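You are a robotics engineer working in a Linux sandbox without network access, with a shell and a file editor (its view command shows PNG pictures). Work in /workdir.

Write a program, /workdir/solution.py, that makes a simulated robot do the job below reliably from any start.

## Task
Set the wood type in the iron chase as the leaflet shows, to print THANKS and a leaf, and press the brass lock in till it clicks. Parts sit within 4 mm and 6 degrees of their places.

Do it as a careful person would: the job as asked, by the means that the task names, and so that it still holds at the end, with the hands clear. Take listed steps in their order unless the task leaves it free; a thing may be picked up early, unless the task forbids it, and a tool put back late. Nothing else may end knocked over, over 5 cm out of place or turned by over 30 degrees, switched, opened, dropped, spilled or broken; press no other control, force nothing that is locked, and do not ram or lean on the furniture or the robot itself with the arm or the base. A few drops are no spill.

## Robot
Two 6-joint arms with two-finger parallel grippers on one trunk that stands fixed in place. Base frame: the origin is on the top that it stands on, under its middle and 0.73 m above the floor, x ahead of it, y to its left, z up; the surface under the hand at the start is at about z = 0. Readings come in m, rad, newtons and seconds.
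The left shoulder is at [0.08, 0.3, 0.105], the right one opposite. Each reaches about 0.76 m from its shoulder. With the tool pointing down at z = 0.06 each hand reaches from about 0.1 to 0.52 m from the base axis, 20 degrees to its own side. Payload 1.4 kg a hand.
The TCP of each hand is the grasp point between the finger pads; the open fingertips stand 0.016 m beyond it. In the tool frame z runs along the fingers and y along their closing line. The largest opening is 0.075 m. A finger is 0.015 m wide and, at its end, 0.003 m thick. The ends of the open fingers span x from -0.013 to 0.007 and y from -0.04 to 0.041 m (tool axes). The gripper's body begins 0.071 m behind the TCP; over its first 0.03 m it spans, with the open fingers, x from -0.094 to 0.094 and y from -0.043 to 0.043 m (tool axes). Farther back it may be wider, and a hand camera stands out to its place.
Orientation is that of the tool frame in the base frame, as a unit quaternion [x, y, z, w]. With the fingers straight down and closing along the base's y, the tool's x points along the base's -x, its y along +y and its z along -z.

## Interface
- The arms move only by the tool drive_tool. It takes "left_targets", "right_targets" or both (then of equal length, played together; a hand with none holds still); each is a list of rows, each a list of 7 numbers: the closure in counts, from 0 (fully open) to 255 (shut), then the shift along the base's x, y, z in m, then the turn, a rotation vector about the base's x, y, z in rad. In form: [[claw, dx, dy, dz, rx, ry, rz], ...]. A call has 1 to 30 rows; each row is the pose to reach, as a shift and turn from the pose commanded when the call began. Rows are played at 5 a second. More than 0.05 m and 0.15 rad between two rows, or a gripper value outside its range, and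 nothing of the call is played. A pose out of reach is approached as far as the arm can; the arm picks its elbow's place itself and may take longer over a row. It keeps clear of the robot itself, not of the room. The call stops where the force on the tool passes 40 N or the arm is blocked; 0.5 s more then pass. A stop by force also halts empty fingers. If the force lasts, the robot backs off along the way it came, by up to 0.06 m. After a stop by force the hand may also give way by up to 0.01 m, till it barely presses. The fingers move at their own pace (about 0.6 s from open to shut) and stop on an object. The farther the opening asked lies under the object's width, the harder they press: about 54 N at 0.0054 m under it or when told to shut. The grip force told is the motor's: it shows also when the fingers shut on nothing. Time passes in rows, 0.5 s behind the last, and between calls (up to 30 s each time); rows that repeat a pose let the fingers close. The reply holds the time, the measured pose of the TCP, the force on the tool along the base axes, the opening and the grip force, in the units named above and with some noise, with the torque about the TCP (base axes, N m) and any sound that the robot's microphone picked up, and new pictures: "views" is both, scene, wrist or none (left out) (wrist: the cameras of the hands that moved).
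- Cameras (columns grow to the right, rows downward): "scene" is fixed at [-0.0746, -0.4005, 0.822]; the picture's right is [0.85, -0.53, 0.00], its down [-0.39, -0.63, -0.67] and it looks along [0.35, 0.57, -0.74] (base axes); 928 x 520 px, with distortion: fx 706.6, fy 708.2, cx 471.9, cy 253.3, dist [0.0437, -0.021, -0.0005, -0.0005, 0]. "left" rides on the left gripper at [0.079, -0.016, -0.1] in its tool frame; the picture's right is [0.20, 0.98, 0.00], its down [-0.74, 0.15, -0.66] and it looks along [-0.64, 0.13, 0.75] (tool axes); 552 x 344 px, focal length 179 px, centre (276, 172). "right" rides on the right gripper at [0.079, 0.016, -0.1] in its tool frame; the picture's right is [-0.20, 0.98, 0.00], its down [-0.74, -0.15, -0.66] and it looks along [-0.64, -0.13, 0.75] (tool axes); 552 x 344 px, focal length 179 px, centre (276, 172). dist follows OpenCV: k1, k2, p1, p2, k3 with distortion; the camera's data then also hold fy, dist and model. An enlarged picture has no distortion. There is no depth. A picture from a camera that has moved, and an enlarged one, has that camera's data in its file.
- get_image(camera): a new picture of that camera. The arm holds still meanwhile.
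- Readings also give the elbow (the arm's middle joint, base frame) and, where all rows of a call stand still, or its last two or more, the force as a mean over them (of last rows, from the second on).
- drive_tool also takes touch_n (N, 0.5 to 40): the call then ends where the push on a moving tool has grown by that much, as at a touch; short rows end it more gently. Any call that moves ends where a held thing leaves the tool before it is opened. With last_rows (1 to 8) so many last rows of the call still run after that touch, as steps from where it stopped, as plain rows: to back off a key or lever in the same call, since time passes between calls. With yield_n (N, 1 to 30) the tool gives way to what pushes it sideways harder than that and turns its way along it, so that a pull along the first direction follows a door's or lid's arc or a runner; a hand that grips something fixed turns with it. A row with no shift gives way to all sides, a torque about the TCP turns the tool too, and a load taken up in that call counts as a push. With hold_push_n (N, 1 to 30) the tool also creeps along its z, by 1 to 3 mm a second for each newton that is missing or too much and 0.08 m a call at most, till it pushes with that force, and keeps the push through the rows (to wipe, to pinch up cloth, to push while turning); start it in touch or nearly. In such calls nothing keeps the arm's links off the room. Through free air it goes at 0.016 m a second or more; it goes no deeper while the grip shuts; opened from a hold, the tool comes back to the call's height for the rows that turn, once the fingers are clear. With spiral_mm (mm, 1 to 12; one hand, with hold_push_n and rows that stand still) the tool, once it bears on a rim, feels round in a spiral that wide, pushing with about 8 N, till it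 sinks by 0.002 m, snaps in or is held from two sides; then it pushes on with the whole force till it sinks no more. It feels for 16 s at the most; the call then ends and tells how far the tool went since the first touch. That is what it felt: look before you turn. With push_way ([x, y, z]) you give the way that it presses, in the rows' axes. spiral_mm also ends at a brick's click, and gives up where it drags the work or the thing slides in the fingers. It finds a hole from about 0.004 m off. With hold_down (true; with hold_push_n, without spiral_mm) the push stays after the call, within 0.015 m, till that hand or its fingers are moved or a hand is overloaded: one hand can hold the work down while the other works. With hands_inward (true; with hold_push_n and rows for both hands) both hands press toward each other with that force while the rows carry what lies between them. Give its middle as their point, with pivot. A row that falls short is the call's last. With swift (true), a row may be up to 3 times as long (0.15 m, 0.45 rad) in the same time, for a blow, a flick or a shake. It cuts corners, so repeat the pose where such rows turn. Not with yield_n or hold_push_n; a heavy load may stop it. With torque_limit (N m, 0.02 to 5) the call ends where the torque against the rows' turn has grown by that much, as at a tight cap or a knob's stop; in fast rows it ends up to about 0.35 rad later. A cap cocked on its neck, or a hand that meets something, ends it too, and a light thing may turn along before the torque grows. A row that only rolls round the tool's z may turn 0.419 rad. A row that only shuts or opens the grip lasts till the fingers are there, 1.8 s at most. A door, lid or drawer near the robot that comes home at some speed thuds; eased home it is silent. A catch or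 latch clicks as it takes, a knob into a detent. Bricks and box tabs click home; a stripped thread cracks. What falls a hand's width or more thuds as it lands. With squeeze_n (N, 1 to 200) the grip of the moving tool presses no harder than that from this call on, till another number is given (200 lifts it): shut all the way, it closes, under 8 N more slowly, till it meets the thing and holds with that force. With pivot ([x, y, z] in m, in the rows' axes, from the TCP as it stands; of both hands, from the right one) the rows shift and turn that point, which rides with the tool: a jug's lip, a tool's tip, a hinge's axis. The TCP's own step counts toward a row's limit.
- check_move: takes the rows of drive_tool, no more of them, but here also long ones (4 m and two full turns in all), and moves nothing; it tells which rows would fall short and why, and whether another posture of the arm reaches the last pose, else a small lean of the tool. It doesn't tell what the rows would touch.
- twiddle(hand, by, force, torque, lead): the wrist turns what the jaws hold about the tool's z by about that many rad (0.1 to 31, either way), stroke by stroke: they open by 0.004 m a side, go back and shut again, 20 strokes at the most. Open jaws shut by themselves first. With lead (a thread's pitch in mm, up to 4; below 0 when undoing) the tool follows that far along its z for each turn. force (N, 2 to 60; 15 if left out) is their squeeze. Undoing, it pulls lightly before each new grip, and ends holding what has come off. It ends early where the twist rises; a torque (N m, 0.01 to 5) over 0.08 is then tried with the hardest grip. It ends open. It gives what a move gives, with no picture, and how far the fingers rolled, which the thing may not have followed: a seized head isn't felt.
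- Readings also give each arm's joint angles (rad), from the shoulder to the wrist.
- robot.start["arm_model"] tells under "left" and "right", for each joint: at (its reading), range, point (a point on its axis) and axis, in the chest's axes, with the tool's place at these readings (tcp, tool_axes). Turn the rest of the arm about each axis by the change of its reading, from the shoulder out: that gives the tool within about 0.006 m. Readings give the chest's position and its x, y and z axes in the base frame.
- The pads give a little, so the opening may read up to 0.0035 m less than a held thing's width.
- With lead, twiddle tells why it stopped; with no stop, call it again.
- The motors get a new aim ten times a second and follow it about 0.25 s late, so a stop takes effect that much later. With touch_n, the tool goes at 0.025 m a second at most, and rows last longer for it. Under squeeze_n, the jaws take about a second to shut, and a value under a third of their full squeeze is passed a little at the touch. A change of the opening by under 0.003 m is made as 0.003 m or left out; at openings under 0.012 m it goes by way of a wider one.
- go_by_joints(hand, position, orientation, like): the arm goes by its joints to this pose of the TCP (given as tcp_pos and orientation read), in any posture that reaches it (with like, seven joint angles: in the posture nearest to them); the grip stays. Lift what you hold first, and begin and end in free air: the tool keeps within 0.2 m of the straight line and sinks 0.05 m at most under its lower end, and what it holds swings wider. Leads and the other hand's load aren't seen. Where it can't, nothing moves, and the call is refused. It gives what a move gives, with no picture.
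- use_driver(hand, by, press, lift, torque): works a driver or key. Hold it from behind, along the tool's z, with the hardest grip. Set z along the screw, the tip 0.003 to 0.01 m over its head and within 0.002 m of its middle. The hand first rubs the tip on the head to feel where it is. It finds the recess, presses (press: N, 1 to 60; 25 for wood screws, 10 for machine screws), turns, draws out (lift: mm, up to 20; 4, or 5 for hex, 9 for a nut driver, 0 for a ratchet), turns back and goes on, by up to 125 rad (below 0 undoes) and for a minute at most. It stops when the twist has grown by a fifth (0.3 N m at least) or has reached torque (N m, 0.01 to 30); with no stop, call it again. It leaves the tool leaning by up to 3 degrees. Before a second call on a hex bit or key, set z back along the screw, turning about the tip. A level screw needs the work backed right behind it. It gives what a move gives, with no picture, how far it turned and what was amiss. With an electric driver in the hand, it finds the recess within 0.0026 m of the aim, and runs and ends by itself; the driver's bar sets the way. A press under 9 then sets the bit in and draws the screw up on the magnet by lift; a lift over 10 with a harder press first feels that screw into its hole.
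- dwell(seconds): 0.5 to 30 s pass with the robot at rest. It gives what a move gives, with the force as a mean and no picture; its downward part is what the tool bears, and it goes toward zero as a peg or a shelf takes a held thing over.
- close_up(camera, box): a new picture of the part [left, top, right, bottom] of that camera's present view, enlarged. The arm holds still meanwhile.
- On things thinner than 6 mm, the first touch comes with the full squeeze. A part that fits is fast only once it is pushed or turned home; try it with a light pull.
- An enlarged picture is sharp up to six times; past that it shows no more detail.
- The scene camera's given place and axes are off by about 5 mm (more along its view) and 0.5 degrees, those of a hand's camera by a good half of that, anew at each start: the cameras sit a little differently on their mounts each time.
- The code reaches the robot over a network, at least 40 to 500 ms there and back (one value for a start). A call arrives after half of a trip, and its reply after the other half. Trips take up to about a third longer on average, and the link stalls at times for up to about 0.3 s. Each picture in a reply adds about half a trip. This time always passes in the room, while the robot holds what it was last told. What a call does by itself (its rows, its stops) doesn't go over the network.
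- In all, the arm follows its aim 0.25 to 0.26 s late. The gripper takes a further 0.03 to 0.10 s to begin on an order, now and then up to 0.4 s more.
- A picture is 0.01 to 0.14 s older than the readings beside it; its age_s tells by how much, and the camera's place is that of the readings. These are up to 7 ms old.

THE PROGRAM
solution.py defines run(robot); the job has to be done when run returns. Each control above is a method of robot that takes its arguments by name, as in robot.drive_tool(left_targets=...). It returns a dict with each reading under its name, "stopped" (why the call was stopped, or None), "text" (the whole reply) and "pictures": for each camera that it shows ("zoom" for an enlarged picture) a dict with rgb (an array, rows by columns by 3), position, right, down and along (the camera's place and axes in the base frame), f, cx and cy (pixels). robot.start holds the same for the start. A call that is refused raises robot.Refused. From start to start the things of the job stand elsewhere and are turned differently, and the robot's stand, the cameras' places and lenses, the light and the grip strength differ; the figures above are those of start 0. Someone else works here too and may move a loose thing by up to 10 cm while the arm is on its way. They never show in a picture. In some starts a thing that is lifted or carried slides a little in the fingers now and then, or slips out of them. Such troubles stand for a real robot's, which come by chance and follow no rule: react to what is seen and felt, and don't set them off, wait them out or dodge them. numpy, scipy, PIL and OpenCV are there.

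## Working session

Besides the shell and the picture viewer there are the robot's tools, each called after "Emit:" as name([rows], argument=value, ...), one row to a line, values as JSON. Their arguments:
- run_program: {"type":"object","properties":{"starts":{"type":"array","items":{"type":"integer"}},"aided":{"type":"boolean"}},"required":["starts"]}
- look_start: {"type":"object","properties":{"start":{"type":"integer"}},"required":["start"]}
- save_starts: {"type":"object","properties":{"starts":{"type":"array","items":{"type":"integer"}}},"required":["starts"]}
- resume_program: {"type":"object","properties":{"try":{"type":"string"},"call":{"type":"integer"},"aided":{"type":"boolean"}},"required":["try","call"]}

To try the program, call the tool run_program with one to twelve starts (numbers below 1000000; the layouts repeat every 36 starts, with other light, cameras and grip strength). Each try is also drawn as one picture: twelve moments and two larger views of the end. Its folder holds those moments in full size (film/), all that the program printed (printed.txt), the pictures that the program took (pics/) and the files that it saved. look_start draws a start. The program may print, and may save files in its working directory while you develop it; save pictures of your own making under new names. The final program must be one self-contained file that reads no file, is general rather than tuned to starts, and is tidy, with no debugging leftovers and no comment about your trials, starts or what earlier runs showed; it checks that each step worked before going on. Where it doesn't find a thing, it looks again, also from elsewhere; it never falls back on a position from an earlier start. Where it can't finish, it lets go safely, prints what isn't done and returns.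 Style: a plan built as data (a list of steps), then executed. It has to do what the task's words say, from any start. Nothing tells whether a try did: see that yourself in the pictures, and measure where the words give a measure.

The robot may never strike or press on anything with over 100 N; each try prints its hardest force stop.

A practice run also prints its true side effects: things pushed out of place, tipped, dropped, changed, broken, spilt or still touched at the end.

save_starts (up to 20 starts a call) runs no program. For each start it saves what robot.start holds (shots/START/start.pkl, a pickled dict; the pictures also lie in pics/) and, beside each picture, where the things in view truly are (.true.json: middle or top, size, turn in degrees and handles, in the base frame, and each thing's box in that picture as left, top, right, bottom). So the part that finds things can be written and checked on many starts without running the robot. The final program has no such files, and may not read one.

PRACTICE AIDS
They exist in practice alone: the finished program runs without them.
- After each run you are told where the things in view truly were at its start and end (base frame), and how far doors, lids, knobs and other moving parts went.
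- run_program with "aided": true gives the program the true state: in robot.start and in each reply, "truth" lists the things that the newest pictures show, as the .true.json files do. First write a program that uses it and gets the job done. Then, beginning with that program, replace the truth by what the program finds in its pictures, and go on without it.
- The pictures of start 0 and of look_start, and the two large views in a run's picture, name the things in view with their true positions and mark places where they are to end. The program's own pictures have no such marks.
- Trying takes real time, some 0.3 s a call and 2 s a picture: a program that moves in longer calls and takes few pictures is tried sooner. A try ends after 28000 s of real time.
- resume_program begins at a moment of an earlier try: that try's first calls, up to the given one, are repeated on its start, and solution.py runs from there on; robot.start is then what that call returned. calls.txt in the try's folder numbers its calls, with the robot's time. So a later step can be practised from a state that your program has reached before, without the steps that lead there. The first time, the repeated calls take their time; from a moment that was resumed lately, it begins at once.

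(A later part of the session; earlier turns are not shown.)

```bash
cd /workdir && cat src/p1.py
```

```text
"""Set wood type in the iron chase as the leaflet shows, and press the brass lock home.

The arms' readings are off by several degrees, so every grasp and every insertion is steered by
the hand cameras: models of the parts are fitted to the pictures, and each fit also teaches the
hand where it truly is.  Lengths are in metres, poses are 4 x 4 matrices in the base frame.
"""
from dataclasses import dataclass

import cv2
import numpy as np
from scipy.ndimage import maximum_filter
from scipy.spatial.transform import Rotation

MM = 1e-3
DEG = np.pi / 180

# The job: each step is (action, part).  The row is built from the chase's far end to its pin.
PLAN = [
    ("survey", None),
    ("set", "leaf"), ("set", "S"), ("set", "K"),
    ("set", "N"), ("set", "A"),
    ("set", "H"), ("set", "T"),
    ("inspect", None),
    ("lock", "lock"),
    ("inspect", None),
]


# ---------------------------------------------------------------------------------------------
# Poses
# ---------------------------------------------------------------------------------------------

def frame(rotation=np.eye(3), position=(0, 0, 0)):
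    pose = np.eye(4)
    pose[:3, :3], pose[:3, 3] = rotation, position
    return pose


def rotation(vector):
    return cv2.Rodrigues(np.asarray(vector, float))[0]


def turn(x=0.0, y=0.0, z=0.0):
    return frame(rotation((x, y, z)))


def shift(x=0.0, y=0.0, z=0.0):
    return frame(position=(x, y, z))


def inverse(pose):
    return frame(pose[:3, :3].T, -pose[:3, :3].T @ pose[:3, 3])


def carry(pose, points):
    return np.asarray(points) @ pose[:3, :3].T + pose[:3, 3]


def moved(pose, twist):
    """The pose turned about its own origin by twist[:3] and shifted by twist[3:] (base axes)."""
    return frame(rotation(twist[:3]) @ pose[:3, :3], pose[:3, 3] + twist[3:])


def twist_between(start, goal):
    spin = Rotation.from_matrix(goal[:3, :3] @ start[:3, :3].T).as_rotvec()
    return np.r_[spin, goal[:3, 3] - start[:3, 3]]


def lever(offset):
    """Turns a twist about one point into the same twist about the point `offset` from it."""
    matrix = np.eye(6)
    matrix[3:, :3] = np.cross(np.eye(3), offset).T
    return matrix


def spread(angles, lengths):
    """The covariance of a twist with these standard deviations."""
    return np.diag(np.r_[np.broadcast_to(angles, 3), np.broadcast_to(lengths, 3)] ** 2)


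def wrap(angle):
    return (angle + np.pi) % (2 * np.pi) - np.pi


def yaw_of(pose):
    return np.arctan2(pose[1, 0], pose[0, 0])


def tilt_of(pose):
    return np.arccos(np.clip(pose[2, 2], -1, 1))


def grid(*axes):
    return np.stack(np.meshgrid(*axes, indexing="ij"), -1).reshape(-1, len(axes))


def millimetres(text):
    return np.array([[float(n) for n in point.split(",")] for point in text.split()]) * MM


# ---------------------------------------------------------------------------------------------
# Models of the things
# ---------------------------------------------------------------------------------------------

GREY, IRON, IRON_TOP, INK, WOOD = range(5)
LIGHTNESS = np.array([1.0, 0.0, 0.2, 0.15, 0.75])

DEPTH = 32 * MM             # every part, across the chase
TYPE_HIGH = 23.3 * MM
FLOOR = 12 * MM             # the pocket's floor and rim above the table
RIM = 23.4 * MM
POCKET = np.array([95.2, 16.85]) * MM
FRAME = np.array([110, 32]) * MM
BED = np.array([113, 36]) * MM
PIN_X = 83.2 * MM

LEAFLET_HALF_WIDTH, LEAFLET_SLANT, LEAFLET_LEAN = 0.21, 0.305, 30 * DEG
# The wood-coloured drawings on the leaflet: left, right, bottom, top on its face.
LEAFLET_PRINT = millimetres("""-65,-182,55,75 166,143,50,86 84,-28,68,88 126,112,116,138
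    82,25,184,214 -126,-171,183,217 -23,-72,183,217 -138,-152,248,270 -178,-192,248,270
    -77,-90,248,270 -36,-52,248,270""")


class Shape:
    """A rigid thing made of boxes, perhaps with a raised glyph (clockwise outlines) on top."""

    def __init__(self, boxes, glyph=(), spacing=1 * MM):
        self.boxes = [(np.array(low), np.array(high), stuff) for low, high, stuff in boxes]
        self.low = np.min([box[0] for box in self.boxes], axis=0)
        self.high = np.max([box[1] for box in self.boxes], axis=0)
        self.corners = grid(*zip(self.low, self.high))
        self.glyph = glyph
        lines = []
        for low, high, _ in self.boxes:
            corners = grid(*zip(low, high))
            lines += [(corners[i], corners[i + bit])
                      for i in range(8) for bit in (1, 2, 4) if not i & bit]
        self.points, self.tangents = self.sample(lines, spacing)
        if glyph:
            lines = [(np.r_[a, 0], np.r_[b, 0])
                     for ring in glyph for a, b in zip(ring, np.roll(ring, -1, axis=0))]
            self.glyph_points, self.glyph_tangents = self.sample(lines, 0.8 * spacing)
            self.stencil = np.zeros((400, 400), np.uint8)
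            cv2.fillPoly(self.stencil, [np.int32(ring / (0.1 * MM) + 200) for ring in glyph], 1)

    @staticmethod
    def sample(lines, spacing):
        points, tangents = [], []
        for a, b in lines:
            length = np.linalg.norm(b - a)
            count = max(1, int(length / spacing))
            points += [a + (b - a) * (i + 0.5) / count for i in range(count)]
            tangents += [(b - a) / length] * count
        return np.array(points), np.array(tangents)

    def outline(self, eye):
        """Points and directions of the edges that may show from `eye` (the shape's frame)."""
        if not self.glyph or eye[2] < 2 * TYPE_HIGH:
            return self.points, self.tangents
        points, tangents = self.glyph_points.copy(), self.glyph_tangents
        facing = np.cross(tangents, eye - points)[:, 2] > 0
        points[:, 2] = np.where(facing, self.high[2], TYPE_HIGH)
        return np.vstack([self.points, points]), np.vstack([self.tangents, tangents])

    def cast(self, eye, rays):
        """How far along each ray the shape is met, and what it is made of there."""
        depth, stuff = np.full(len(rays), np.inf), np.full(len(rays), GREY)
        rays = np.where(np.abs(rays) < 1e-9, 1e-9, rays)
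        for low, high, material in self.boxes:
            a, b = (low - eye) / rays, (high - eye) / rays
            entries = np.minimum(a, b)
            enter, leave = entries.max(1), np.maximum(a, b).min(1)
            hit = (enter < leave) & (enter > 0) & (enter < depth)
            depth[hit], stuff[hit] = enter[hit], material
            if material == IRON:
                stuff[hit & (entries.argmax(1) == 2)] = IRON_TOP
        for height in np.linspace(self.high[2] + 1e-6, TYPE_HIGH, 5) if self.glyph else ():
            along = (height - eye[2]) / rays[:, 2]
            cell = np.clip((eye[:2] + rays[:, :2] * along[:, None]) / (0.1 * MM) + 200, 0, 399)
            inked = self.stencil[cell[:, 1].astype(int), cell[:, 0].astype(int)] > 0
            hit = inked & (along > 0) & (along < depth)
            depth[hit], stuff[hit] = along[hit], INK
        return depth, stuff


class Part(Shape):
    """A block.  Its origin is the middle of its foot; x runs along the row, y up the glyph."""

    def __init__(self, name, width, height, symmetric, *outlines):
        self.name, self.width, self.height = name, width * MM, height * MM
        self.symmetric = symmetric
        half = np.array([self.width, DEPTH]) / 2
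        super().__init__([((*-half, 0), (*half, self.height), WOOD)],
                         [millimetres(text) for text in outlines])


PARTS = {part.name: part for part in [
    Part("leaf", 30, 21, False,
         """-6.7,13.8 -5.6,12.1 -4.6,11.2 -3.2,11 -1.6,7 0.8,11 2.8,11.1 3.9,11.9 6.4,12 6.8,6.9
         5.6,4.5 5.9,2.4 11.8,1.4 10.8,-1.6 11.4,-4.4 7.4,-6.1 8,-9.4 8.9,-10.6 4.8,-11.6
         1.8,-10.5 0.4,-10.4 -0.6,-13.1 -2,-10.8 -2.3,-9 -3.5,-9.1 -2.3,-13.6 -3.4,-13.8
         -4.5,-10.2 -5,-7.2 -8.6,-7.6 -10,-2.2 -12.4,1.8 -12.2,2.7 -10.6,2.8 -10.6,6.2
         -11.6,9.8 -9.6,9"""),
    Part("S", 20, 21, True,
         """0.2,12.75 2.8,12.25 5.5,10.8 7.4,8.4 8.1,6 8.05,3.7 6.8,0.9 5,-0.85 2.75,-1.95
         -1.3,-2.6 -2.9,-3.6 -3.55,-5.2 -2.8,-6.9 -1.4,-7.7 0,-8 2.2,-7.35 3.6,-5.5 7.7,-7.55
         6.6,-9.6 4.75,-11.3 2.45,-12.35 -0.2,-12.75 -2.8,-12.25 -5.5,-10.8 -7.4,-8.4 -8.1,-6
         -8.05,-3.7 -6.8,-0.9 -5,0.85 -2.75,1.95 1.3,2.6 2.9,3.6 3.55,5.2 2.8,6.9 1.4,7.7 0,8
         -2.2,7.35 -3.6,5.5 -7.7,7.55 -6.6,9.6 -4.75,11.3 -2.45,12.35"""),
    Part("K", 22, 21, False,
         """-9,12.6 -3,12.6 4.5,3.2 4.5,12.6 9.3,12.6 9.3,-12.6 4.5,-12.6 4.5,-4.7 2.2,-1.7
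         -3.7,-12.6 -9.1,-12.6 -1,2.4"""),
    Part("N", 24, 21, True,
         """-10.1,12.6 -5.4,12.6 -5.4,-4.3 5,12.6 10.1,12.6 10.1,-12.6 5.4,-12.6 5.4,4.3
         -5,-12.6 -10.1,-12.6"""),
    Part("A", 25.6, 21, False,
         "-3.3,12.7 3.3,12.7 11.25,-12.6 6.25,-12.6 4.55,-7.2 -4.55,-7.2 -6.25,-12.6 -11.25,-12.6",
         "0,7.5 -3.1,-2.5 3.1,-2.5"),
    Part("H", 23, 21, True,
         """-9.6,12.6 -4.95,12.6 -4.95,2.35 4.95,2.35 4.95,12.6 9.6,12.6 9.6,-12.6 4.95,-12.6
         4.95,-2.35 -4.95,-2.35 -4.95,-12.6 -9.6,-12.6"""),
    Part("T", 21, 21, False,
         "-8.65,12.6 8.65,12.6 8.65,8.25 2.35,8.25 2.35,-12.6 -2.35,-12.6 -2.35,8.25 -8.65,8.25"),
    Part("lock", 22, 22.5, True),
]}

# The chase's origin is the middle of its foot; x runs along the pocket toward the pin.
CHASE = Shape([
    ((*-BED, 0), (*BED, FLOOR - 2 * MM), IRON),
    ((*-BED, FLOOR - 2 * MM), (*BED, FLOOR), GREY),
    ((-FRAME[0], POCKET[1], FLOOR), (FRAME[0], FRAME[1], RIM), IRON),
    ((-FRAME[0], -FRAME[1], FLOOR), (FRAME[0], -POCKET[1], RIM), IRON),
    ((-FRAME[0], -POCKET[1], FLOOR), (-POCKET[0], POCKET[1], RIM), IRON),
    ((POCKET[0], -POCKET[1], FLOOR), (FRAME[0], POCKET[1], RIM), IRON),
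], spacing=1.6 * MM)

# The left hand's fingers as its camera sees them (tool frame, fingers shut), for the finger at
# -y and the one at +y.  The first TIP_POINTS points outline the tip.  The right hand mirrors it.
FINGER_OUTLINES = {
    -1: millimetres("""3.3,2.1,3 7,0.1,13.5 7.9,-1.4,13.5 7.3,-2.5,13.5 3.8,-8.6,-8
        7,-25,-54 11,-23,-66 -20,-30,-75 -45,2,-57 -3.7,3.2,-16"""),
    1: millimetres("""-3.6,0.2,14 6.8,0.1,14 7.4,1.6,14 7.1,3.1,14 5.8,8.7,-8
        15,21,-56 10,27,-72 -20,25,-80 -44,2,-45 -10.2,0.2,7.7"""),
}
TIP_POINTS = 5
TIP = 16 * MM               # the fingertips beyond the TCP
WIDEST = 75 * MM

# Balls (x, y, z, radius; tool frame) that cover the left hand and its shut +y finger.
HAND_BALLS = millimetres("""85,-17,-107,18 55,-11,-112,10 20,-5,-115,12 -44,0,-120,32 -44,0,-160,32
    -80,0,-100,18 -15,33,-82,15 -15,-33,-82,15 -78,33,-82,16 -78,-33,-82,16""")
FINGER_BALLS = millimetres("""4,1,12,4 -2,1,12,4 3,3,3,6 -6,3,2,6 1,6,-10,9 -12,6,-12,9
    0,10,-32,13 -24,10,-38,13 2,14,-58,14 -38,16,-62,16 -68,14,-66,14""")
```

```bash
cd /workdir && cat src/p2.py
```

```text
# ---------------------------------------------------------------------------------------------
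# Vision
# ---------------------------------------------------------------------------------------------

def camera_pose(picture):
    axes = np.stack([picture["right"], picture["down"], picture["along"]], axis=1)
    return frame(Rotation.from_matrix(axes).as_matrix(), picture["position"])


def white_balance(rgb):
    """Gains that make the room's grey surfaces neutral."""
    pixels = cv2.blur(rgb, (3, 3))[::4, ::4].reshape(-1, 3).astype(np.float32)
    pixels = pixels[(pixels.min(1) > 60) & (pixels.max(1) < 250)]
    if len(pixels) < 100:
        return np.ones(3, np.float32)
    return np.median(pixels[:, 1:2] / pixels, axis=0)


class Lens:
    """A pinhole camera somewhere in the room."""

    def __init__(self, picture, pose):
        self.pose, self.f = pose, picture["f"]
        self.centre = np.array([picture["cx"], picture["cy"]]) - 0.5
        self.size = np.array(picture["rgb"].shape[1::-1])

    @property
    def eye(self):
        return self.pose[:3, 3]

    def project(self, points):
        local = (points - self.eye) @ self.pose[:3, :3]
        return self.centre + self.f * local[..., :2] / np.maximum(local[..., 2:], 1e-3)

    def rays(self, pixels):
        flat = (pixels - self.centre) / self.f
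        return np.c_[flat, np.ones(len(flat))] @ self.pose[:3, :3].T

    def inside(self, pixels, margin=0):
        return np.all((pixels >= margin) & (pixels <= self.size - 1 - margin), axis=-1)

    def box_around(self, points):
        """The close-up box that shows these points, enlarged at most six times."""
        pixels = np.clip(self.project(points), 0, self.size)
        low, high = pixels.min(0), pixels.max(0)
        half = self.size * np.clip(((high - low) / self.size).max(), 1 / 6, 1) / 2
        middle = np.clip((low + high) / 2, half, self.size - half)
        return [float(v) for v in (*(middle - half), *(middle + half))]


class View(Lens):
    """An undistorted picture, split into lightness, yellowness and a wood-or-brass mask."""

    def __init__(self, picture, pose, gains):
        super().__init__(picture, pose)
        smooth = cv2.GaussianBlur(picture["rgb"].astype(np.float32) * gains, (0, 0), 0.8)
        red, green, blue = cv2.split(smooth)
        self.light = (red + green + blue) / 3
        self.yellow = 0.3 * red + 0.7 * green - blue
        self.level = float(np.percentile(self.light, 70))
        share = (green - blue) / (0.5 * (green + self.level))
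        hue = np.clip(4 * (1.9 - red / (green + 5)), 0, 1) * np.clip(20 * (red / (green + 1) - 1), 0, 1)
        self.wood = np.clip((share - 0.08) / 0.08, 0, 1) * hue
        self.colour = (smooth.max(2) - smooth.min(2)) / (0.5 * (self.light + self.level))
        self.clear = np.ones(self.light.shape, np.float32)

    def hide(self, points, margin=0):
        """Marks what lies behind this polygon as not seen."""
        local = carry(inverse(self.pose), points)
        ahead = []
        for a, b in zip(local, np.roll(local, -1, axis=0)):
            ahead += [a] if a[2] > 0.01 else []
            if (a[2] > 0.01) != (b[2] > 0.01):
                ahead.append(a + (b - a) * (0.01 - a[2]) / (b[2] - a[2]))
        if len(ahead) > 2:
            pixels = np.int32(np.clip(self.project(carry(self.pose, ahead)), -3e4, 3e4))
            cv2.fillPoly(self.clear, [pixels], 0)
            if margin >= 1:
                cv2.polylines(self.clear, [pixels], True, 0, int(2 * margin))

    @staticmethod
    def at(image, pixels):
        if pixels.size == 0:
            return np.zeros(pixels.shape[:-1], np.float32)
        table = np.float32(pixels).reshape(-1, pixels.shape[-2], 2)
        values = cv2.remap(image, table, None, cv2.INTER_LINEAR, borderMode=cv2.BORDER_REPLICATE)
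        return values.reshape(pixels.shape[:-1])

    def flatten(self, image, points, outside=0.0):
        """The image on a regular grid of points, smoothed to that grid's pitch."""
        pixels = self.project(points).astype(np.float32)
        seen = self.inside(pixels)[:-1, :-1]
        if seen.any():
            pitch = min(np.median(np.linalg.norm(step, axis=-1)[seen]) for step in
                        (np.diff(pixels, axis=0)[:, :-1], np.diff(pixels, axis=1)[:-1]))
            if pitch > 1.5:
                image = cv2.GaussianBlur(image, (0, 0), 0.4 * pitch)
        return cv2.remap(image, pixels[..., 0], pixels[..., 1], cv2.INTER_LINEAR,
                         borderValue=outside)


def plane(xs, ys, z):
    """Grid points of a level plane; rows follow y and columns x."""
    x, y = np.meshgrid(xs, ys)
    return np.stack([x, y, np.full_like(x, z)], -1)


def cast(bodies, eye, rays):
    depth, stuff = np.full(len(rays), np.inf), np.full(len(rays), GREY)
    for shape, pose in bodies:
        found, material = shape.cast(carry(inverse(pose), eye), rays @ pose[:3, :3])
        nearer = found < depth
        depth[nearer], stuff[nearer] = found[nearer], material[nearer]
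    return depth, stuff


class Edges:
    """The edges of a shape that a view should show, and the contrast expected across each."""

    def __init__(self, view, shape, pose, others=()):
        local, tangents = shape.outline(carry(inverse(pose), view.eye))
        points = carry(pose, local)
        pixels = view.project(points)
        keep = view.inside(pixels, 4) & (view.at(view.clear, pixels) > 0.5)
        local, points, pixels = local[keep], points[keep], pixels[keep]
        along = view.project(points + tangents[keep] @ pose[:3, :3].T * 1e-5) - pixels
        along /= np.linalg.norm(along, axis=1, keepdims=True) + 1e-12
        normal = along[:, ::-1] * [-1, 1]
        rays = np.vstack([points - view.eye, view.rays(pixels + 1.5 * normal),
                          view.rays(pixels - 1.5 * normal)])
        depth, stuff = cast([(shape, pose), *others], view.eye, rays)
        _, ahead, behind = stuff.reshape(3, -1)
        yellow = (ahead == WOOD) * 1.0 - (behind == WOOD)
        light = LIGHTNESS[ahead] - LIGHTNESS[behind]
        faint = (yellow == 0) & (np.abs(light) < 0.4)
        light = np.where(faint, np.sign(light), light * (np.abs(light) > 0.4))
        keep = (depth[:len(local)] > 0.998) & (ahead != behind)
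        keep &= ~(faint & ((ahead == INK) | (behind == INK)))
        self.view, self.local, self.pixels = view, local[keep], pixels[keep]
        self.normal, self.along = normal[keep], along[keep]
        self.light, self.yellow, self.faint = light[keep], yellow[keep], faint[keep]

    def feature(self, pixels, chosen=slice(None)):
        """Rises across each edge, along its normal; the last axis of `pixels` but one is by edge."""
        view = self.view
        return (self.light[chosen] * view.at(view.light, pixels)
                + self.yellow[chosen] * view.at(view.yellow, pixels))

    def locate(self, reach):
        """Where each edge really is, within `reach` pixels, and whether it was found."""
        steps = np.linspace(-reach, reach, 25)
        line = self.pixels + steps[:, None, None] * self.normal
        profile = sum(self.feature(line + side * self.along) for side in (-1.5, 0, 1.5)) / 3
        slope = np.gradient(profile, steps, axis=0)
        best = (slope * np.exp(-(steps[:, None] / reach) ** 2)).argmax(0)
        peak, index = np.clip(best, 1, len(steps) - 2), np.arange(len(self.local))
        before, top, after = (slope[peak + k, index] for k in (-1, 0, 1))
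        nudge = np.clip(0.5 * (before - after) / np.minimum(before - 2 * top + after, -1e-6), -1, 1)
        offset = steps[peak] + nudge * (steps[1] - steps[0])
        found = (best == peak) & (top > self.view.level * np.where(self.faint, 0.008, 0.015))
        return self.pixels + offset[:, None] * self.normal, found


@dataclass
class Fit:
    pose: np.ndarray
    information: np.ndarray     # what the pictures alone tell about the pose's twist
    support: float              # the share of the expected edges that were found in place
    count: int                  # how many edge points that is


def fit(views, shape, start, covariance, others=(), reaches=(8, 5, 3, 2.5)):
    """Moves a shape from `start` until its edges lie on those in the views."""
    pose, prior = start, np.linalg.inv(covariance)
    for reach in reaches:
        marks = []
        for view in views:
            edges = Edges(view, shape, pose, others)
            targets, found = edges.locate(reach)
            marks.append((edges, targets, found & ~(edges.faint & (reach > 4))))
        for _ in range(4):
            information, pull, hits, total = np.zeros((6, 6)), np.zeros(6), 0, 0
            for edges, targets, found in marks:
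                view, points = edges.view, carry(pose, edges.local)
                pixels = view.project(points)
                miss = ((targets - pixels) * edges.normal).sum(1)
                slant = ((pixels - view.centre) * edges.normal).sum(1)
                depth = (points - view.eye) @ view.pose[:3, 2]
                push = np.c_[view.f * edges.normal, -slant] @ view.pose[:3, :3].T / depth[:, None]
                rows = np.c_[np.cross(points - pose[:3, 3], push), push]
                weight = found / (1 + (miss / (0.25 * reach)) ** 2) ** 2 / (0.5 * reach) ** 2
                information += rows.T @ (rows * weight[:, None])
                pull += rows.T @ (weight * miss)
                hits += int((found & (np.abs(miss) < 1.2) & ~edges.faint).sum())
                total += int((~edges.faint).sum())
            pose = moved(pose, np.linalg.solve(information + prior,
                                               pull + prior @ twist_between(pose, start)))
    return Fit(pose, information, hits / max(total, 1), hits)


def search(view, shape, start, covariance, others=(), width=2 * MM):
    """The pose, among many drawn around `start`, whose edges show the most contrast."""
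    edges = Edges(view, shape, start, others)
    chosen = np.flatnonzero(~edges.faint)
    if len(chosen) < 20:
        return start
    chosen = chosen[::len(chosen) // 130 + 1]
    points = carry(start, edges.local[chosen])
    scale = view.f / np.linalg.norm(points - view.eye, axis=1, keepdims=True)
    strength = view.level * np.where(edges.light[chosen] == 0, 0.15, 0.35)
    random, root = np.random.default_rng(0), np.linalg.cholesky(covariance)
    best = np.zeros((1, 6))
    for count, scatter, gap in ((2500, 1, 1), (900, 0.3, 0.8), (600, 0.12, 0.5), (400, 0.05, 0.3)):
        draws = random.standard_normal((count, 6)) * scatter
        draws = np.vstack([best, best[np.arange(count) % len(best)] + draws])
        twists = (draws @ root.T)[:, None]
        pixels = view.project(points + np.cross(twists[..., :3], points - start[:3, 3])
                              + twists[..., 3:])
        step = edges.normal[chosen] * np.maximum(gap * width * scale, 1.5)
        contrast = edges.feature(pixels + step, chosen) - edges.feature(pixels - step, chosen)
        scores = np.clip(contrast / strength, -1, 1).mean(1) - 0.002 * (draws ** 2).sum(1)
        best = draws[np.argsort(-scores)[:max(3, count // 100)]]
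    return moved(start, root @ best[0])


def stamp(part, pose, eye, origin, size):
    """How a part looks on the level plane through `origin`, in pixels of one millimetre:
    positive for wood, negative for its glyph and its surroundings."""
    def pixels(points):
        world = carry(pose, points)
        flat = eye + (world - eye) * ((origin[2] - eye[2]) / (world[:, 2:] - eye[2]))
        return np.int32(((flat - origin)[:, :2] / MM + size // 2) * 16)

    body, ink = np.zeros((2, size, size), np.uint8)
    cv2.fillConvexPoly(body, cv2.convexHull(pixels(part.corners)), 1, shift=4)
    if part.glyph and carry(inverse(pose), eye)[2] > TYPE_HIGH:
        for height in (part.height + 0.4 * MM, TYPE_HIGH - 0.4 * MM):
            layer = np.zeros((4 * size, 4 * size), np.uint8)
            cv2.fillPoly(layer, [4 * pixels(np.c_[ring, np.full(len(ring), height)]) + 24
                                 for ring in part.glyph], 255, shift=4)
            ink = np.maximum(ink, cv2.resize(layer, (size, size), interpolation=cv2.INTER_AREA))
    rim = cv2.dilate(body, np.ones((7, 7), np.uint8)) - body
    return (body - 0.7 * rim - ink / 127.5).astype(np.float32)


@dataclass
class Sighting:
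    part: Part
    pose: np.ndarray
    score: float


def recognise(view, spot, parts, reach=12):
    """For each of the parts its best match standing within `reach` mm of a spot, best first."""
    size, origin = 56, np.array([spot[0], spot[1], 22 * MM])
    steps = (np.arange(size + 2 * reach) - size // 2 - reach) * MM
    points = plane(origin[0] + steps, origin[1] + steps, origin[2])
    patch = view.flatten((2 * view.wood - 1) * view.clear, points)
    windows = np.lib.stride_tricks.sliding_window_view(patch, (size, size)).reshape(-1, size ** 2)
    sightings = []
    for part in parts:
        poses = [shift(*origin[:2]) @ turn(z=yaw)
                 for yaw in np.arange(0, 180 if part.symmetric else 360, 6) * DEG]
        stamps = np.array([stamp(part, pose, view.eye, origin, size).ravel() for pose in poses])
        scores = windows @ stamps.T / np.abs(stamps).sum(1)
        place, which = np.unravel_index(scores.argmax(), scores.shape)
        row, column = divmod(place, 2 * reach + 1)
        pose = shift((column - reach) * MM, (row - reach) * MM) @ poses[which]
        sightings.append(Sighting(part, pose, float(scores.max())))
    return sorted(sightings, key=lambda sighting: -sighting.score)


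TABLE_X, TABLE_Y = np.arange(-0.08, 0.72, 0.002), np.arange(-0.8, 0.9, 0.002)


def wood_spots(view):
    """Places on the table where something of a block's colour and size shows."""
    wood = view.flatten(view.wood * view.clear, plane(TABLE_X, TABLE_Y, 15 * MM))
    blob = cv2.GaussianBlur(wood, (0, 0), 5) - cv2.GaussianBlur(wood, (0, 0), 16)
    rows, columns = np.nonzero((blob == maximum_filter(blob, 15)) & (blob > 0.1))
    order = np.argsort(-blob[rows, columns])
    return [np.array([TABLE_X[columns[i]], TABLE_Y[rows[i]], 15 * MM]) for i in order]


def find_chase(view, tilt):
    """The chase anywhere in a view whose own tilt is uncertain by `tilt`, or None."""
    dark = np.clip(3 - 4.5 * view.light / view.level, -1, 1) * view.clear
    dark = view.flatten(dark, plane(TABLE_X[::2], TABLE_Y[::2], 15 * MM))
    steps, yaws = np.arange(-36, 37) * 0.004, np.arange(-180, 0, 5) * DEG
    scores = []
    for yaw in yaws:
        local = np.abs(plane(steps, steps, 0) @ rotation((0, 0, yaw)))[..., :2]
        pocket, iron, near = ((local < half).all(-1) for half in (POCKET, BED, BED + 0.03))
        ring, outside = iron & ~pocket, near & ~iron
        pattern = np.float32(ring / ring.sum() - outside / outside.sum())
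        scores.append(cv2.filter2D(dark, -1, pattern, borderType=cv2.BORDER_CONSTANT))
    top = np.max(scores, axis=0)
    rows, columns = np.nonzero((top == maximum_filter(top, 15)) & (top > 0.45))
    fits = []
    for i in np.argsort(-top[rows, columns])[:6]:
        row, column = rows[i], columns[i]
        yaw = yaws[np.argmax([score[row, column] for score in scores])]
        start = shift(TABLE_X[2 * column], TABLE_Y[2 * row]) @ turn(z=yaw)
        swing = lever(start[:3, 3] - view.eye)
        covariance = (swing @ spread((tilt, tilt, 1e-4), 1e-4) @ swing.T
                      + spread((0.2 * DEG, 0.2 * DEG, 3 * DEG), (7 * MM, 7 * MM, 4 * MM)))
        covariance[3:5, :] *= 0.5
        covariance[:, 3:5] *= 0.5
        covariance[3:5, 3:5] += np.eye(2) * (6 * MM) ** 2
        pose = search(view, CHASE, start, covariance, width=3 * MM)
        fits.append(fit([view], CHASE, pose, 4 * covariance, reaches=(5, 4, 3, 2.5)))
    fits = [found for found in fits if found.support > 0.55 and found.count > 150]
    return max(fits, key=lambda found: found.support, default=None)


def find_wall(view, chase, side):
    """How far from the chase's middle, along its x toward `side`, the table meets a wall."""
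    distances = np.arange(0.13, 0.6, 0.002)
    points = carry(chase, plane(side * distances, np.arange(-0.3, 0.3, 0.004), 0))
    light = np.log(view.flatten(view.light, points, np.nan) + 1)
    light[view.flatten(view.clear, points) < 0.5] = np.nan
    dip = (light[:, :-24] + light[:, 24:]) / 2 - light[:, 12:-12]
    seen = np.isfinite(dip).sum(0) > 50
    if not seen.any():
        return None
    depth = np.nanmedian(dip[:, seen], axis=0)
    return distances[12:-12][seen][depth.argmax()], depth.max()


def leaflet_face(foot):
    """The leaflet's face (x across, y up the board, z into it) from the pose of its foot line."""
    return foot @ turn(y=LEAFLET_LEAN) @ frame(np.array([[0, 0, 1], [1, 0, 0], [0, 1, 0]]))


def find_leaflet(view):
    """The middle of the leaflet's foot line (x pointing behind it) and how well it matched."""
    pitch = 0.004
    across, up = np.arange(-0.8, 0.9, pitch), np.arange(0, LEAFLET_SLANT, pitch)
    board = np.arange(-LEAFLET_HALF_WIDTH, LEAFLET_HALF_WIDTH, pitch)
    pattern = np.zeros((len(up), len(board)), np.float32)
    for left, right, bottom, top in LEAFLET_PRINT:
        pattern[np.ix_((up > bottom) & (up < top), (board < left) & (board > right))] = 1
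    pattern = (pattern - cv2.GaussianBlur(pattern, (0, 0), 6)) / pattern.sum()
    wood, best = cv2.GaussianBlur(view.wood * view.clear, (0, 0), 1), (0.0, None)
    for distance, yaw in grid(np.arange(0.25, 0.68, 0.007), np.arange(-24, 25, 3) * DEG):
        foot = turn(z=yaw) @ shift(x=distance)
        pixels = np.float32(view.project(carry(leaflet_face(foot), plane(across, up, 0))))
        flat = cv2.remap(wood, pixels[..., 0], pixels[..., 1], cv2.INTER_LINEAR)
        scores = cv2.matchTemplate(flat, pattern, cv2.TM_CCORR)[0]
        if scores.max() > best[0]:
            best = scores.max(), foot @ shift(y=across[scores.argmax()] + LEAFLET_HALF_WIDTH)
    return best[1], float(best[0])


def finger_outline(mirror, side, opening):
    """A finger's outline in the tool frame; `mirror` is 1 for the left hand, -1 for the right."""
    return (FINGER_OUTLINES[side] + [0, side * opening / 2, 0]) * [1, mirror, 1]


def camera_offset(view, mirror, opening):
    """How far a hand's camera sits from its given place, from a view (posed in the tool frame)
    of the fingertips; None if they don't stand out."""
    tips, seen = [], []
    shifts = grid(*[np.arange(-0.05, 0.05, 0.0007)] * 2) * view.f
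    for side in (-1, 1):
        outline = finger_outline(mirror, side, opening)
        pixels = view.project(outline)
        marks, normals = [], []
        for a, b in zip(pixels[:TIP_POINTS - 1], pixels[1:TIP_POINTS]):
            count = int(np.clip(np.linalg.norm(b - a) / view.f * 400, 3, 20))
            marks += list(np.linspace(a, b, count + 2)[1:-1])
            normals += [(b - a)[::-1] * [1, -1] / np.linalg.norm(b - a)] * count
        marks, normals = np.array(marks), np.array(normals)
        normals *= np.sign(((marks - pixels[[0, TIP_POINTS - 1]].mean(0)) * normals).sum())
        shifted = marks + shifts[:, None]
        outer, inner = (view.at(view.light, shifted + gap * normals) for gap in (1.5, -1.5))
        scores = np.tanh(2 * (outer - inner) / (outer + inner + 1)).mean(1)
        if scores.max() < 0.25:
            return None
        tips.append(outline[2])
        seen.append(pixels[2] + shifts[scores.argmax()])
    rays = view.rays(np.array(seen))
    rays /= np.linalg.norm(rays, axis=1, keepdims=True)
    across = np.eye(3) - rays[:, :, None] * rays[:, None, :]
    eye = np.linalg.solve(across.sum(0), np.einsum("nij,nj->i", across, tips))
    return eye - view.eye
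```

```bash
cd /workdir && cat src/p3.py dev/e5.py dev/wrap.py
```

```text
# ---------------------------------------------------------------------------------------------
# The arms
# ---------------------------------------------------------------------------------------------

DOWN = turn(y=np.pi)        # fingers straight down, the camera on the robot's side
JOINTS = [0, 1, 3, 4, 5, 6]


class Trouble(Exception):
    """A step did not work; the message tells what was seen or felt."""


def heading(tool):
    """Splits a tool's orientation into its turn about the vertical and its lean (a rotation vector)."""
    axis = np.cross((0, 0, -1), tool[:3, 2])
    lean = axis * np.arccos(np.clip(-tool[2, 2], -1, 1)) / max(np.linalg.norm(axis), 1e-9)
    return yaw_of(turn(*-lean) @ tool @ inverse(DOWN)), lean


def tool_pose(position, yaw, lean=(0, 0, 0)):
    return shift(*position) @ turn(*lean) @ turn(z=yaw) @ DOWN


class Arm:
    """The kinematics of one arm."""

    def __init__(self, model, chest):
        self.zero = np.array(model["at"])[JOINTS]
        self.limits = np.array(model["range"])[JOINTS]
        self.points = np.array(model["point"])[JOINTS] + chest
        self.axes = np.array(model["axis"])[JOINTS]
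        self.axes /= np.linalg.norm(self.axes, axis=1, keepdims=True)
        axes = Rotation.from_matrix(np.array(model["tool_axes"]).T).as_matrix()
        self.tool = frame(axes, np.array(model["tcp"]) + chest)
        self.wrist = carry(inverse(self.tool), self.points[-1])
        self.base = self.points[0] * [1, 1, 0]

    def forward(self, angles):
        """The tool's pose, its Jacobian and the joints' places."""
        spin, origin, points, axes = np.eye(3), np.zeros(3), np.empty((6, 3)), np.empty((6, 3))
        for i, angle in enumerate(angles - self.zero):
            points[i], axes[i] = spin @ self.points[i] + origin, spin @ self.axes[i]
            spin = spin @ rotation(self.axes[i] * angle)
            origin = points[i] - spin @ self.points[i]
        tool = frame(spin, origin) @ self.tool
        return tool, np.vstack([axes.T, np.cross(axes, tool[:3, 3] - points).T]), points

    def bearing(self, point):
        return np.arctan2(point[1] - self.base[1], point[0] - self.base[0])

    def solve(self, tool):
        """Joint angles (elbow up, limits not applied) for a tool pose, or None."""
        bearing = self.bearing(carry(tool, self.wrist))
        roll = wrap(heading(tool)[0] - bearing)
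        angles = np.array([bearing * self.axes[0, 2], 0.3, 1.7, 1.1, np.pi / 2, roll * self.axes[5, 2]])
        for _ in range(25):
            pose, jacobian, _ = self.forward(angles)
            error = twist_between(pose, tool)
            if np.abs(error).max() < 2e-5:
                return angles
            step = np.linalg.solve(jacobian.T @ jacobian + 1e-6 * np.eye(6), jacobian.T @ error)
            angles = angles + step * min(1, 0.5 / np.abs(step).max())
        return None


class Hand:
    """One arm with its gripper and camera, and a running estimate of how its readings err.

    The error has three shares, kept in a Kalman filter: offsets of the six joints, a shift of the
    arm's foot, and a twist of the tool that fades and is renewed as the arm moves.
    """

    PLAY = spread(0.6 * DEG, 2 * MM)

    def __init__(self, robot, side):
        start = robot.start
        self.robot, self.side, self.mirror = robot, side, 1 if side == "left" else -1
        self.arm = Arm(start["arm_model"][side], np.array(start["chest position"]))
        self.claw, self.sounds = 0, ""
        self.read(start)
        picture = start["pictures"][side]
        self.gains = white_balance(picture["rgb"])
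        self.given_mount = inverse(self.reading) @ camera_pose(picture)
        self.mount, self.calibrated = self.given_mount, False
        self.lens = Lens(picture, self.mount)
        self.error = np.zeros(14)
        self.doubt = np.diag(np.r_[np.array([1, 1.5, 1.5, 2.5, 2.5, 2]) * DEG, [10 * MM] * 2,
                                   np.sqrt(np.diag(self.PLAY))] ** 2)

    # -- where the hand is --

    def read(self, reply):
        value = lambda name: reply[f"{self.side}_{name}"]
        self.reading = frame(Rotation.from_quat(value("orientation")).as_matrix(), value("tcp_pos"))
        self.angles = np.array(value("joint angles"))[JOINTS]
        self.opening = value("opening")
        self.force = np.array(reply.get(f"{self.side}_mean force", value("force")))

    def extra(self):
        return self.error[8:] + np.r_[0, 0, 0, self.error[6:8], 0]

    @property
    def pose(self):
        """The best estimate of the tool's true pose."""
        told, true = (self.arm.forward(self.angles + offset)[0] for offset in (0, self.error[:6]))
        return moved(self.reading, twist_between(told, true) + self.extra())

    def angles_for(self, pose):
        """The joint readings at which the tool would truly have this pose, or None."""
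        angles = self.arm.solve(moved(pose, -self.extra()))
        return None if angles is None else angles - self.error[:6]

    def leeway(self, pose):
        """How far the nearest joint is from its limit at a pose; negative if it is out of reach."""
        angles = self.angles_for(pose)
        if angles is None:
            return -1.0
        room = np.minimum(angles - self.arm.limits[:, 0], self.arm.limits[:, 1] - angles)
        return min(room.min(), 0.5 * (angles[2] - 0.45))

    def sensitivity(self, point):
        """How the error's shares move a point that rides with the tool."""
        jacobian = self.arm.forward(self.angles)[1]
        return lever(point - self.reading[:3, 3]) @ np.c_[jacobian, np.eye(6)[:, 3:5], np.eye(6)]

    def uncertainty(self, point):
        rows = self.sensitivity(point)
        return rows @ self.doubt @ rows.T

    def learn(self, found, truth, known=(0, 1, 2, 3, 4, 5)):
        """Takes in that a thing fitted as `found` is at `truth` (in the `known` components of the
        twist), and returns the fitted pose as it follows from that."""
        known, in_tool = list(known), inverse(self.pose) @ found.pose
        noise = 4 * np.linalg.inv(found.information + np.linalg.inv(spread(0.3, 0.1)))
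        noise = (noise + spread(0.05 * DEG, 0.05 * MM))[np.ix_(known, known)]
        for _ in range(2):
            rows = self.sensitivity(found.pose[:3, 3])[known]
            gain = self.doubt @ rows.T @ np.linalg.inv(rows @ self.doubt @ rows.T + noise)
            self.error += gain @ twist_between(self.pose @ in_tool, truth)[known]
        self.doubt -= gain @ rows @ self.doubt
        return self.pose @ in_tool

    def balls(self, pose, opening):
        """Balls (x, y, z, radius) that cover the hand at a pose: the fingers first."""
        finger = FINGER_BALLS + [0, opening / 2, 0, 0]
        local = np.vstack([finger, finger * [1, -1, 1, 1], HAND_BALLS * [1, self.mirror, 1, 1]])
        return np.c_[carry(pose, local[:, :3]), local[:, 3]]

    # -- moving --

    def drive(self, twists, rest=2, **options):
        """Plays twists from the commanded pose, then rests there for some rows."""
        twists = list(twists) + [twists[-1]] * rest
        rows = [[self.claw, *map(float, twist[3:]), *map(float, twist[:3])] for twist in twists]
        before = self.reading
        reply = self.robot.drive_tool(**{f"{self.side}_targets": rows}, **options)
        self.read(reply)
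        self.sounds += " ".join(line for line in reply["text"].splitlines() if "click" in line)
        step = twist_between(before, self.reading)
        travel = np.linalg.norm(step[3:]) + 0.05 * np.linalg.norm(step[:3])
        keep = np.exp(-travel / 0.3)
        fade = np.r_[np.ones(8), np.full(6, keep)]
        self.error *= fade
        self.doubt *= np.outer(fade, fade)
        self.doubt[8:, 8:] += self.PLAY * (1.1 - keep ** 2)
        return reply["stopped"]

    def readings_for(self, poses):
        here = self.arm.forward(self.angles_for(self.pose))[0]
        readings = []
        for pose in poses:
            angles = self.angles_for(pose)
            if angles is None:
                raise Trouble(f"the {self.side} arm can't reach {np.round(pose[:3, 3], 3)}")
            readings.append(moved(self.reading, twist_between(here, self.arm.forward(angles)[0])))
        return readings

    def follow(self, poses, **options):
        """Moves through true poses, one to a row; returns why it stopped early, if it did."""
        readings, origin = self.readings_for(poses), self.reading
        while readings:
            rows, readings = readings[:18], readings[18:]
            stopped = self.drive([twist_between(origin, row) for row in rows],
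                                 rest=0 if readings else options.get("rest", 2),
                                 **{k: v for k, v in options.items() if k != "rest"})
            if stopped:
                return stopped
            origin = rows[-1]
        return None

    def line(self, goal, step=15 * MM, **options):
        """Moves straight to a nearby pose."""
        start = self.pose
        twist = twist_between(start, goal)
        count = int(max(np.linalg.norm(twist[3:]) / step, np.linalg.norm(twist[:3]) / 0.1)) + 1
        return self.follow([moved(start, twist * (i + 1) / count) for i in range(count)], **options)

    def grip(self, opening, **options):
        self.claw = int(round(255 * (1 - opening / WIDEST)))
        self.drive([np.zeros(6)], rest=3, **options)

    # -- looking --

    def snap(self, points):
        """A close-up of these points of the tool frame (the whole field for None)."""
        box = [0, 0, *map(int, self.lens.size)] if points is None else self.lens.box_around(points)
        picture = self.robot.close_up(camera=self.side, box=box)["pictures"]["zoom"]
        self.reading = camera_pose(picture) @ inverse(self.given_mount)
        return picture

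    def look(self, points=None):
        """A view of these points of the room, with the hand's own fingers masked."""
        picture = self.snap(None if points is None else carry(inverse(self.pose), points))
        tool = self.pose
        view = View(picture, tool @ self.mount, self.gains)
        margin = view.f * (0.012 if self.calibrated else 0.05)
        for side in (-1, 1):
            view.hide(carry(tool, finger_outline(self.mirror, side, self.opening)), margin)
        view.hide(carry(tool, millimetres("-30,-70,-62 -30,70,-62 -30,70,-200 -30,-70,-200")), margin)
        return view

    def calibrate(self):
        """Finds the camera's true place on the hand from the wide open fingertips."""
        tips = np.vstack([finger_outline(self.mirror, side, 0.095)[:TIP_POINTS] for side in (-1, 1)])
        view = View(self.snap(tips), self.given_mount, self.gains)
        offset = camera_offset(view, self.mirror, WIDEST)
        if offset is not None and np.linalg.norm(offset) < 16 * MM:
            self.mount, self.calibrated = shift(*offset) @ self.given_mount, True
            self.lens.pose = self.mount
        return self.calibrated
def fmt(t): return f"rot {t[:3]/DEG} pos {t[3:]/MM}"
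def run(robot):
    h=Hand(robot,'left'); t=robot.truth['iron chase']; C=shift(*t['centre'][:2])@turn(z=-np.pi/2); cy=C[1,3]; cx=C[0,3]
    def see(tag,wide=False):
        v=h.look(None if wide else carry(h.pose,grid([-.07,.06],[-.04,.04],[h.pose[2,3]-.02])))
        cov=4*h.uncertainty(C[:3,3])+spread(.2*DEG,.5*MM); p0=h.pose
        f=fit([v],CHASE,search(v,CHASE,C,cov/2),cov)
        if f.support>.5: h.learn(f,C)
        dbg(tag,f'sup {f.support:.2f} n {f.count}','innov',fmt(twist_between(p0,h.pose)),'| true-read',fmt(twist_between(h.reading,h.pose)))
    h.line(tool_pose((cx-.08,.3,.12),0),step=.03); dbg(h.calibrate(),(h.mount-h.given_mount)[:3,3]/MM)
    h.line(tool_pose((cx,cy,.12),-np.pi/2),step=.03); see('first',True); h.grip(.034)
    for y,z,yaw in ((0,.07,-90),(.08,.06,-90),(-.08,.06,-90),(0,.07,0),(0,.07,50),(.08,.06,-90),(.0,.06,-90)):
        g=tool_pose((cx,cy+y,z),yaw*DEG); h.line(g,step=.03); see(f'{y} {z} {yaw}'); dbg('   off',fmt(twist_between(g,h.pose)))
    dbg(h.error[:6]/DEG,h.error[6:8]/MM)
    for ax in (3,4,5):
        p0=h.pose; r0=h.reading; c=0
        for d in (1,1,1,1,-1,-1,-1,-1,-1,-1,1,1):
            tw=np.zeros(6); tw[ax]=d*.7*MM; c+=d*.7; h.drive([tw]); r1=h.reading
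            if ax==3: see('s'); DBG.pop()
            dbg(ax,round(c,1),'read',(r1-r0)[:3,3]/MM,'true',(h.pose-p0)[:3,3]/MM,(h.reading-r1)[:3,3]/MM)


# ---- dev only ----
import pickle, traceback
np.set_printoptions(precision=2, suppress=True, linewidth=200)
class Logged:
    def __init__(s, robot):
        s.r=robot; s.start=robot.start; s.Refused=robot.Refused; s.log=[('start',{},s.slim(robot.start))]; s.truth={}; s.note(robot.start)
    def note(s,r):
        for t in r.get('truth') or []: s.truth[t['name'].replace('letter ','').replace(' block','').replace('brass ','')]=t
    def slim(s,r):
        d={k:v for k,v in r.items() if k!='pictures'}
        d['pictures']={c:{k:v for k,v in p.items() if k!='rgb'} for c,p in (r.get('pictures') or {}).items()}
        return d
    def __getattr__(s,name):
        def f(**kw):
            r=getattr(s.r,name)(**kw); s.log.append((name,kw,s.slim(r))); s.note(r); s.last=r
            if r.get('stopped'): dbg('stopped',r['stopped'])
            return r
        return f
DBG=[]; LR=[None]
def dbg(*a):
    DBG.append(f"[{len(LR[0].log)-1}] "+' '.join(str(x) for x in a))
_run=run
def run(robot):
    LR[0]=lr=Logged(robot)
    try: _run(lr)
    except Exception: dbg(traceback.format_exc()); print(traceback.format_exc()[-300:])
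    pickle.dump(lr.log,open('log.pkl','wb')); open('dbg.txt','w').write('\n'.join(DBG)+'\n')
```

Emit:
run_program(starts=[0], aided=true)

```text
start 0: the program ran to its end; ended at 87 s after 68 calls; force stops 0; side effects: none; picture: runs/007_start0/film.png
truly, at the start (base frame, m): leaf block middle [0.288, 0.358, 0.012], turned -1.0 degrees; letter s block middle [0.245, -0.044, 0.012], turned 90.0 degrees; letter k block middle [0.233, 0.159, 0.012], turned 44.0 degrees; letter n block middle [0.433, 0.181, 0.012], turned 67.0 degrees; letter a block middle [0.228, 0.091, 0.012], turned 36.0 degrees; letter h block middle [0.376, -0.1, 0.012], turned -167.0 degrees; letter t block middle [0.426, 0.309, 0.012], turned 128.0 degrees; brass lock middle [0.255, 0.238, 0.011], turned -138.0 degrees; leaf pane middle [0.365, -0.307, 0.01], turned -165.0 degrees; leaf pane middle [0.48, -0.307, 0.01], turned 35.0 degrees; leaf pane middle [0.345, -0.235, 0.01], turned 91.0 degrees; leaf pane middle [0.479, -0.228, 0.01], turned 134.0 degrees; iron chase middle [0.34, 0.11, 0.012], turned -90.0 degrees; large silicone mat middle [0.36, -0.49, 0.001], turned -90.0 degrees; leaf frame middle [0.36, -0.492, 0.006], turned -90.0 degrees; thanks type leaflet middle [0.57, 0.079, 0.133], turned -91.0 degrees
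truly, at the end (base frame, m): leaf block middle [0.288, 0.358, 0.012], turned -1.0 degrees; letter s block middle [0.245, -0.044, 0.012], turned 90.0 degrees; letter k block middle [0.233, 0.159, 0.012], turned 44.0 degrees; letter n block middle [0.433, 0.181, 0.012], turned 67.0 degrees; letter a block middle [0.228, 0.091, 0.012], turned 36.0 degrees; letter h block middle [0.376, -0.1, 0.012], turned -167.0 degrees; letter t block middle [0.426, 0.309, 0.012], turned 128.0 degrees; brass lock middle [0.255, 0.238, 0.011], turned -138.0 degrees; iron chase middle [0.34, 0.11, 0.012], turned -90.0 degrees; leaf pane middle [0.365, -0.307, 0.01], turned -165.0 degrees; leaf pane middle [0.48, -0.307, 0.01], turned 35.0 degrees; leaf pane middle [0.345, -0.235, 0.01], turned 91.0 degrees; leaf pane middle [0.479, -0.228, 0.01], turned 134.0 degrees; thanks type leaflet middle [0.57, 0.079, 0.133], turned -91.0 degrees; large silicone mat middle [0.36, -0.49, 0.001], turned -90.0 degrees; leaf frame middle [0.36, -0.492, 0.006], turned -90.0 degrees
```

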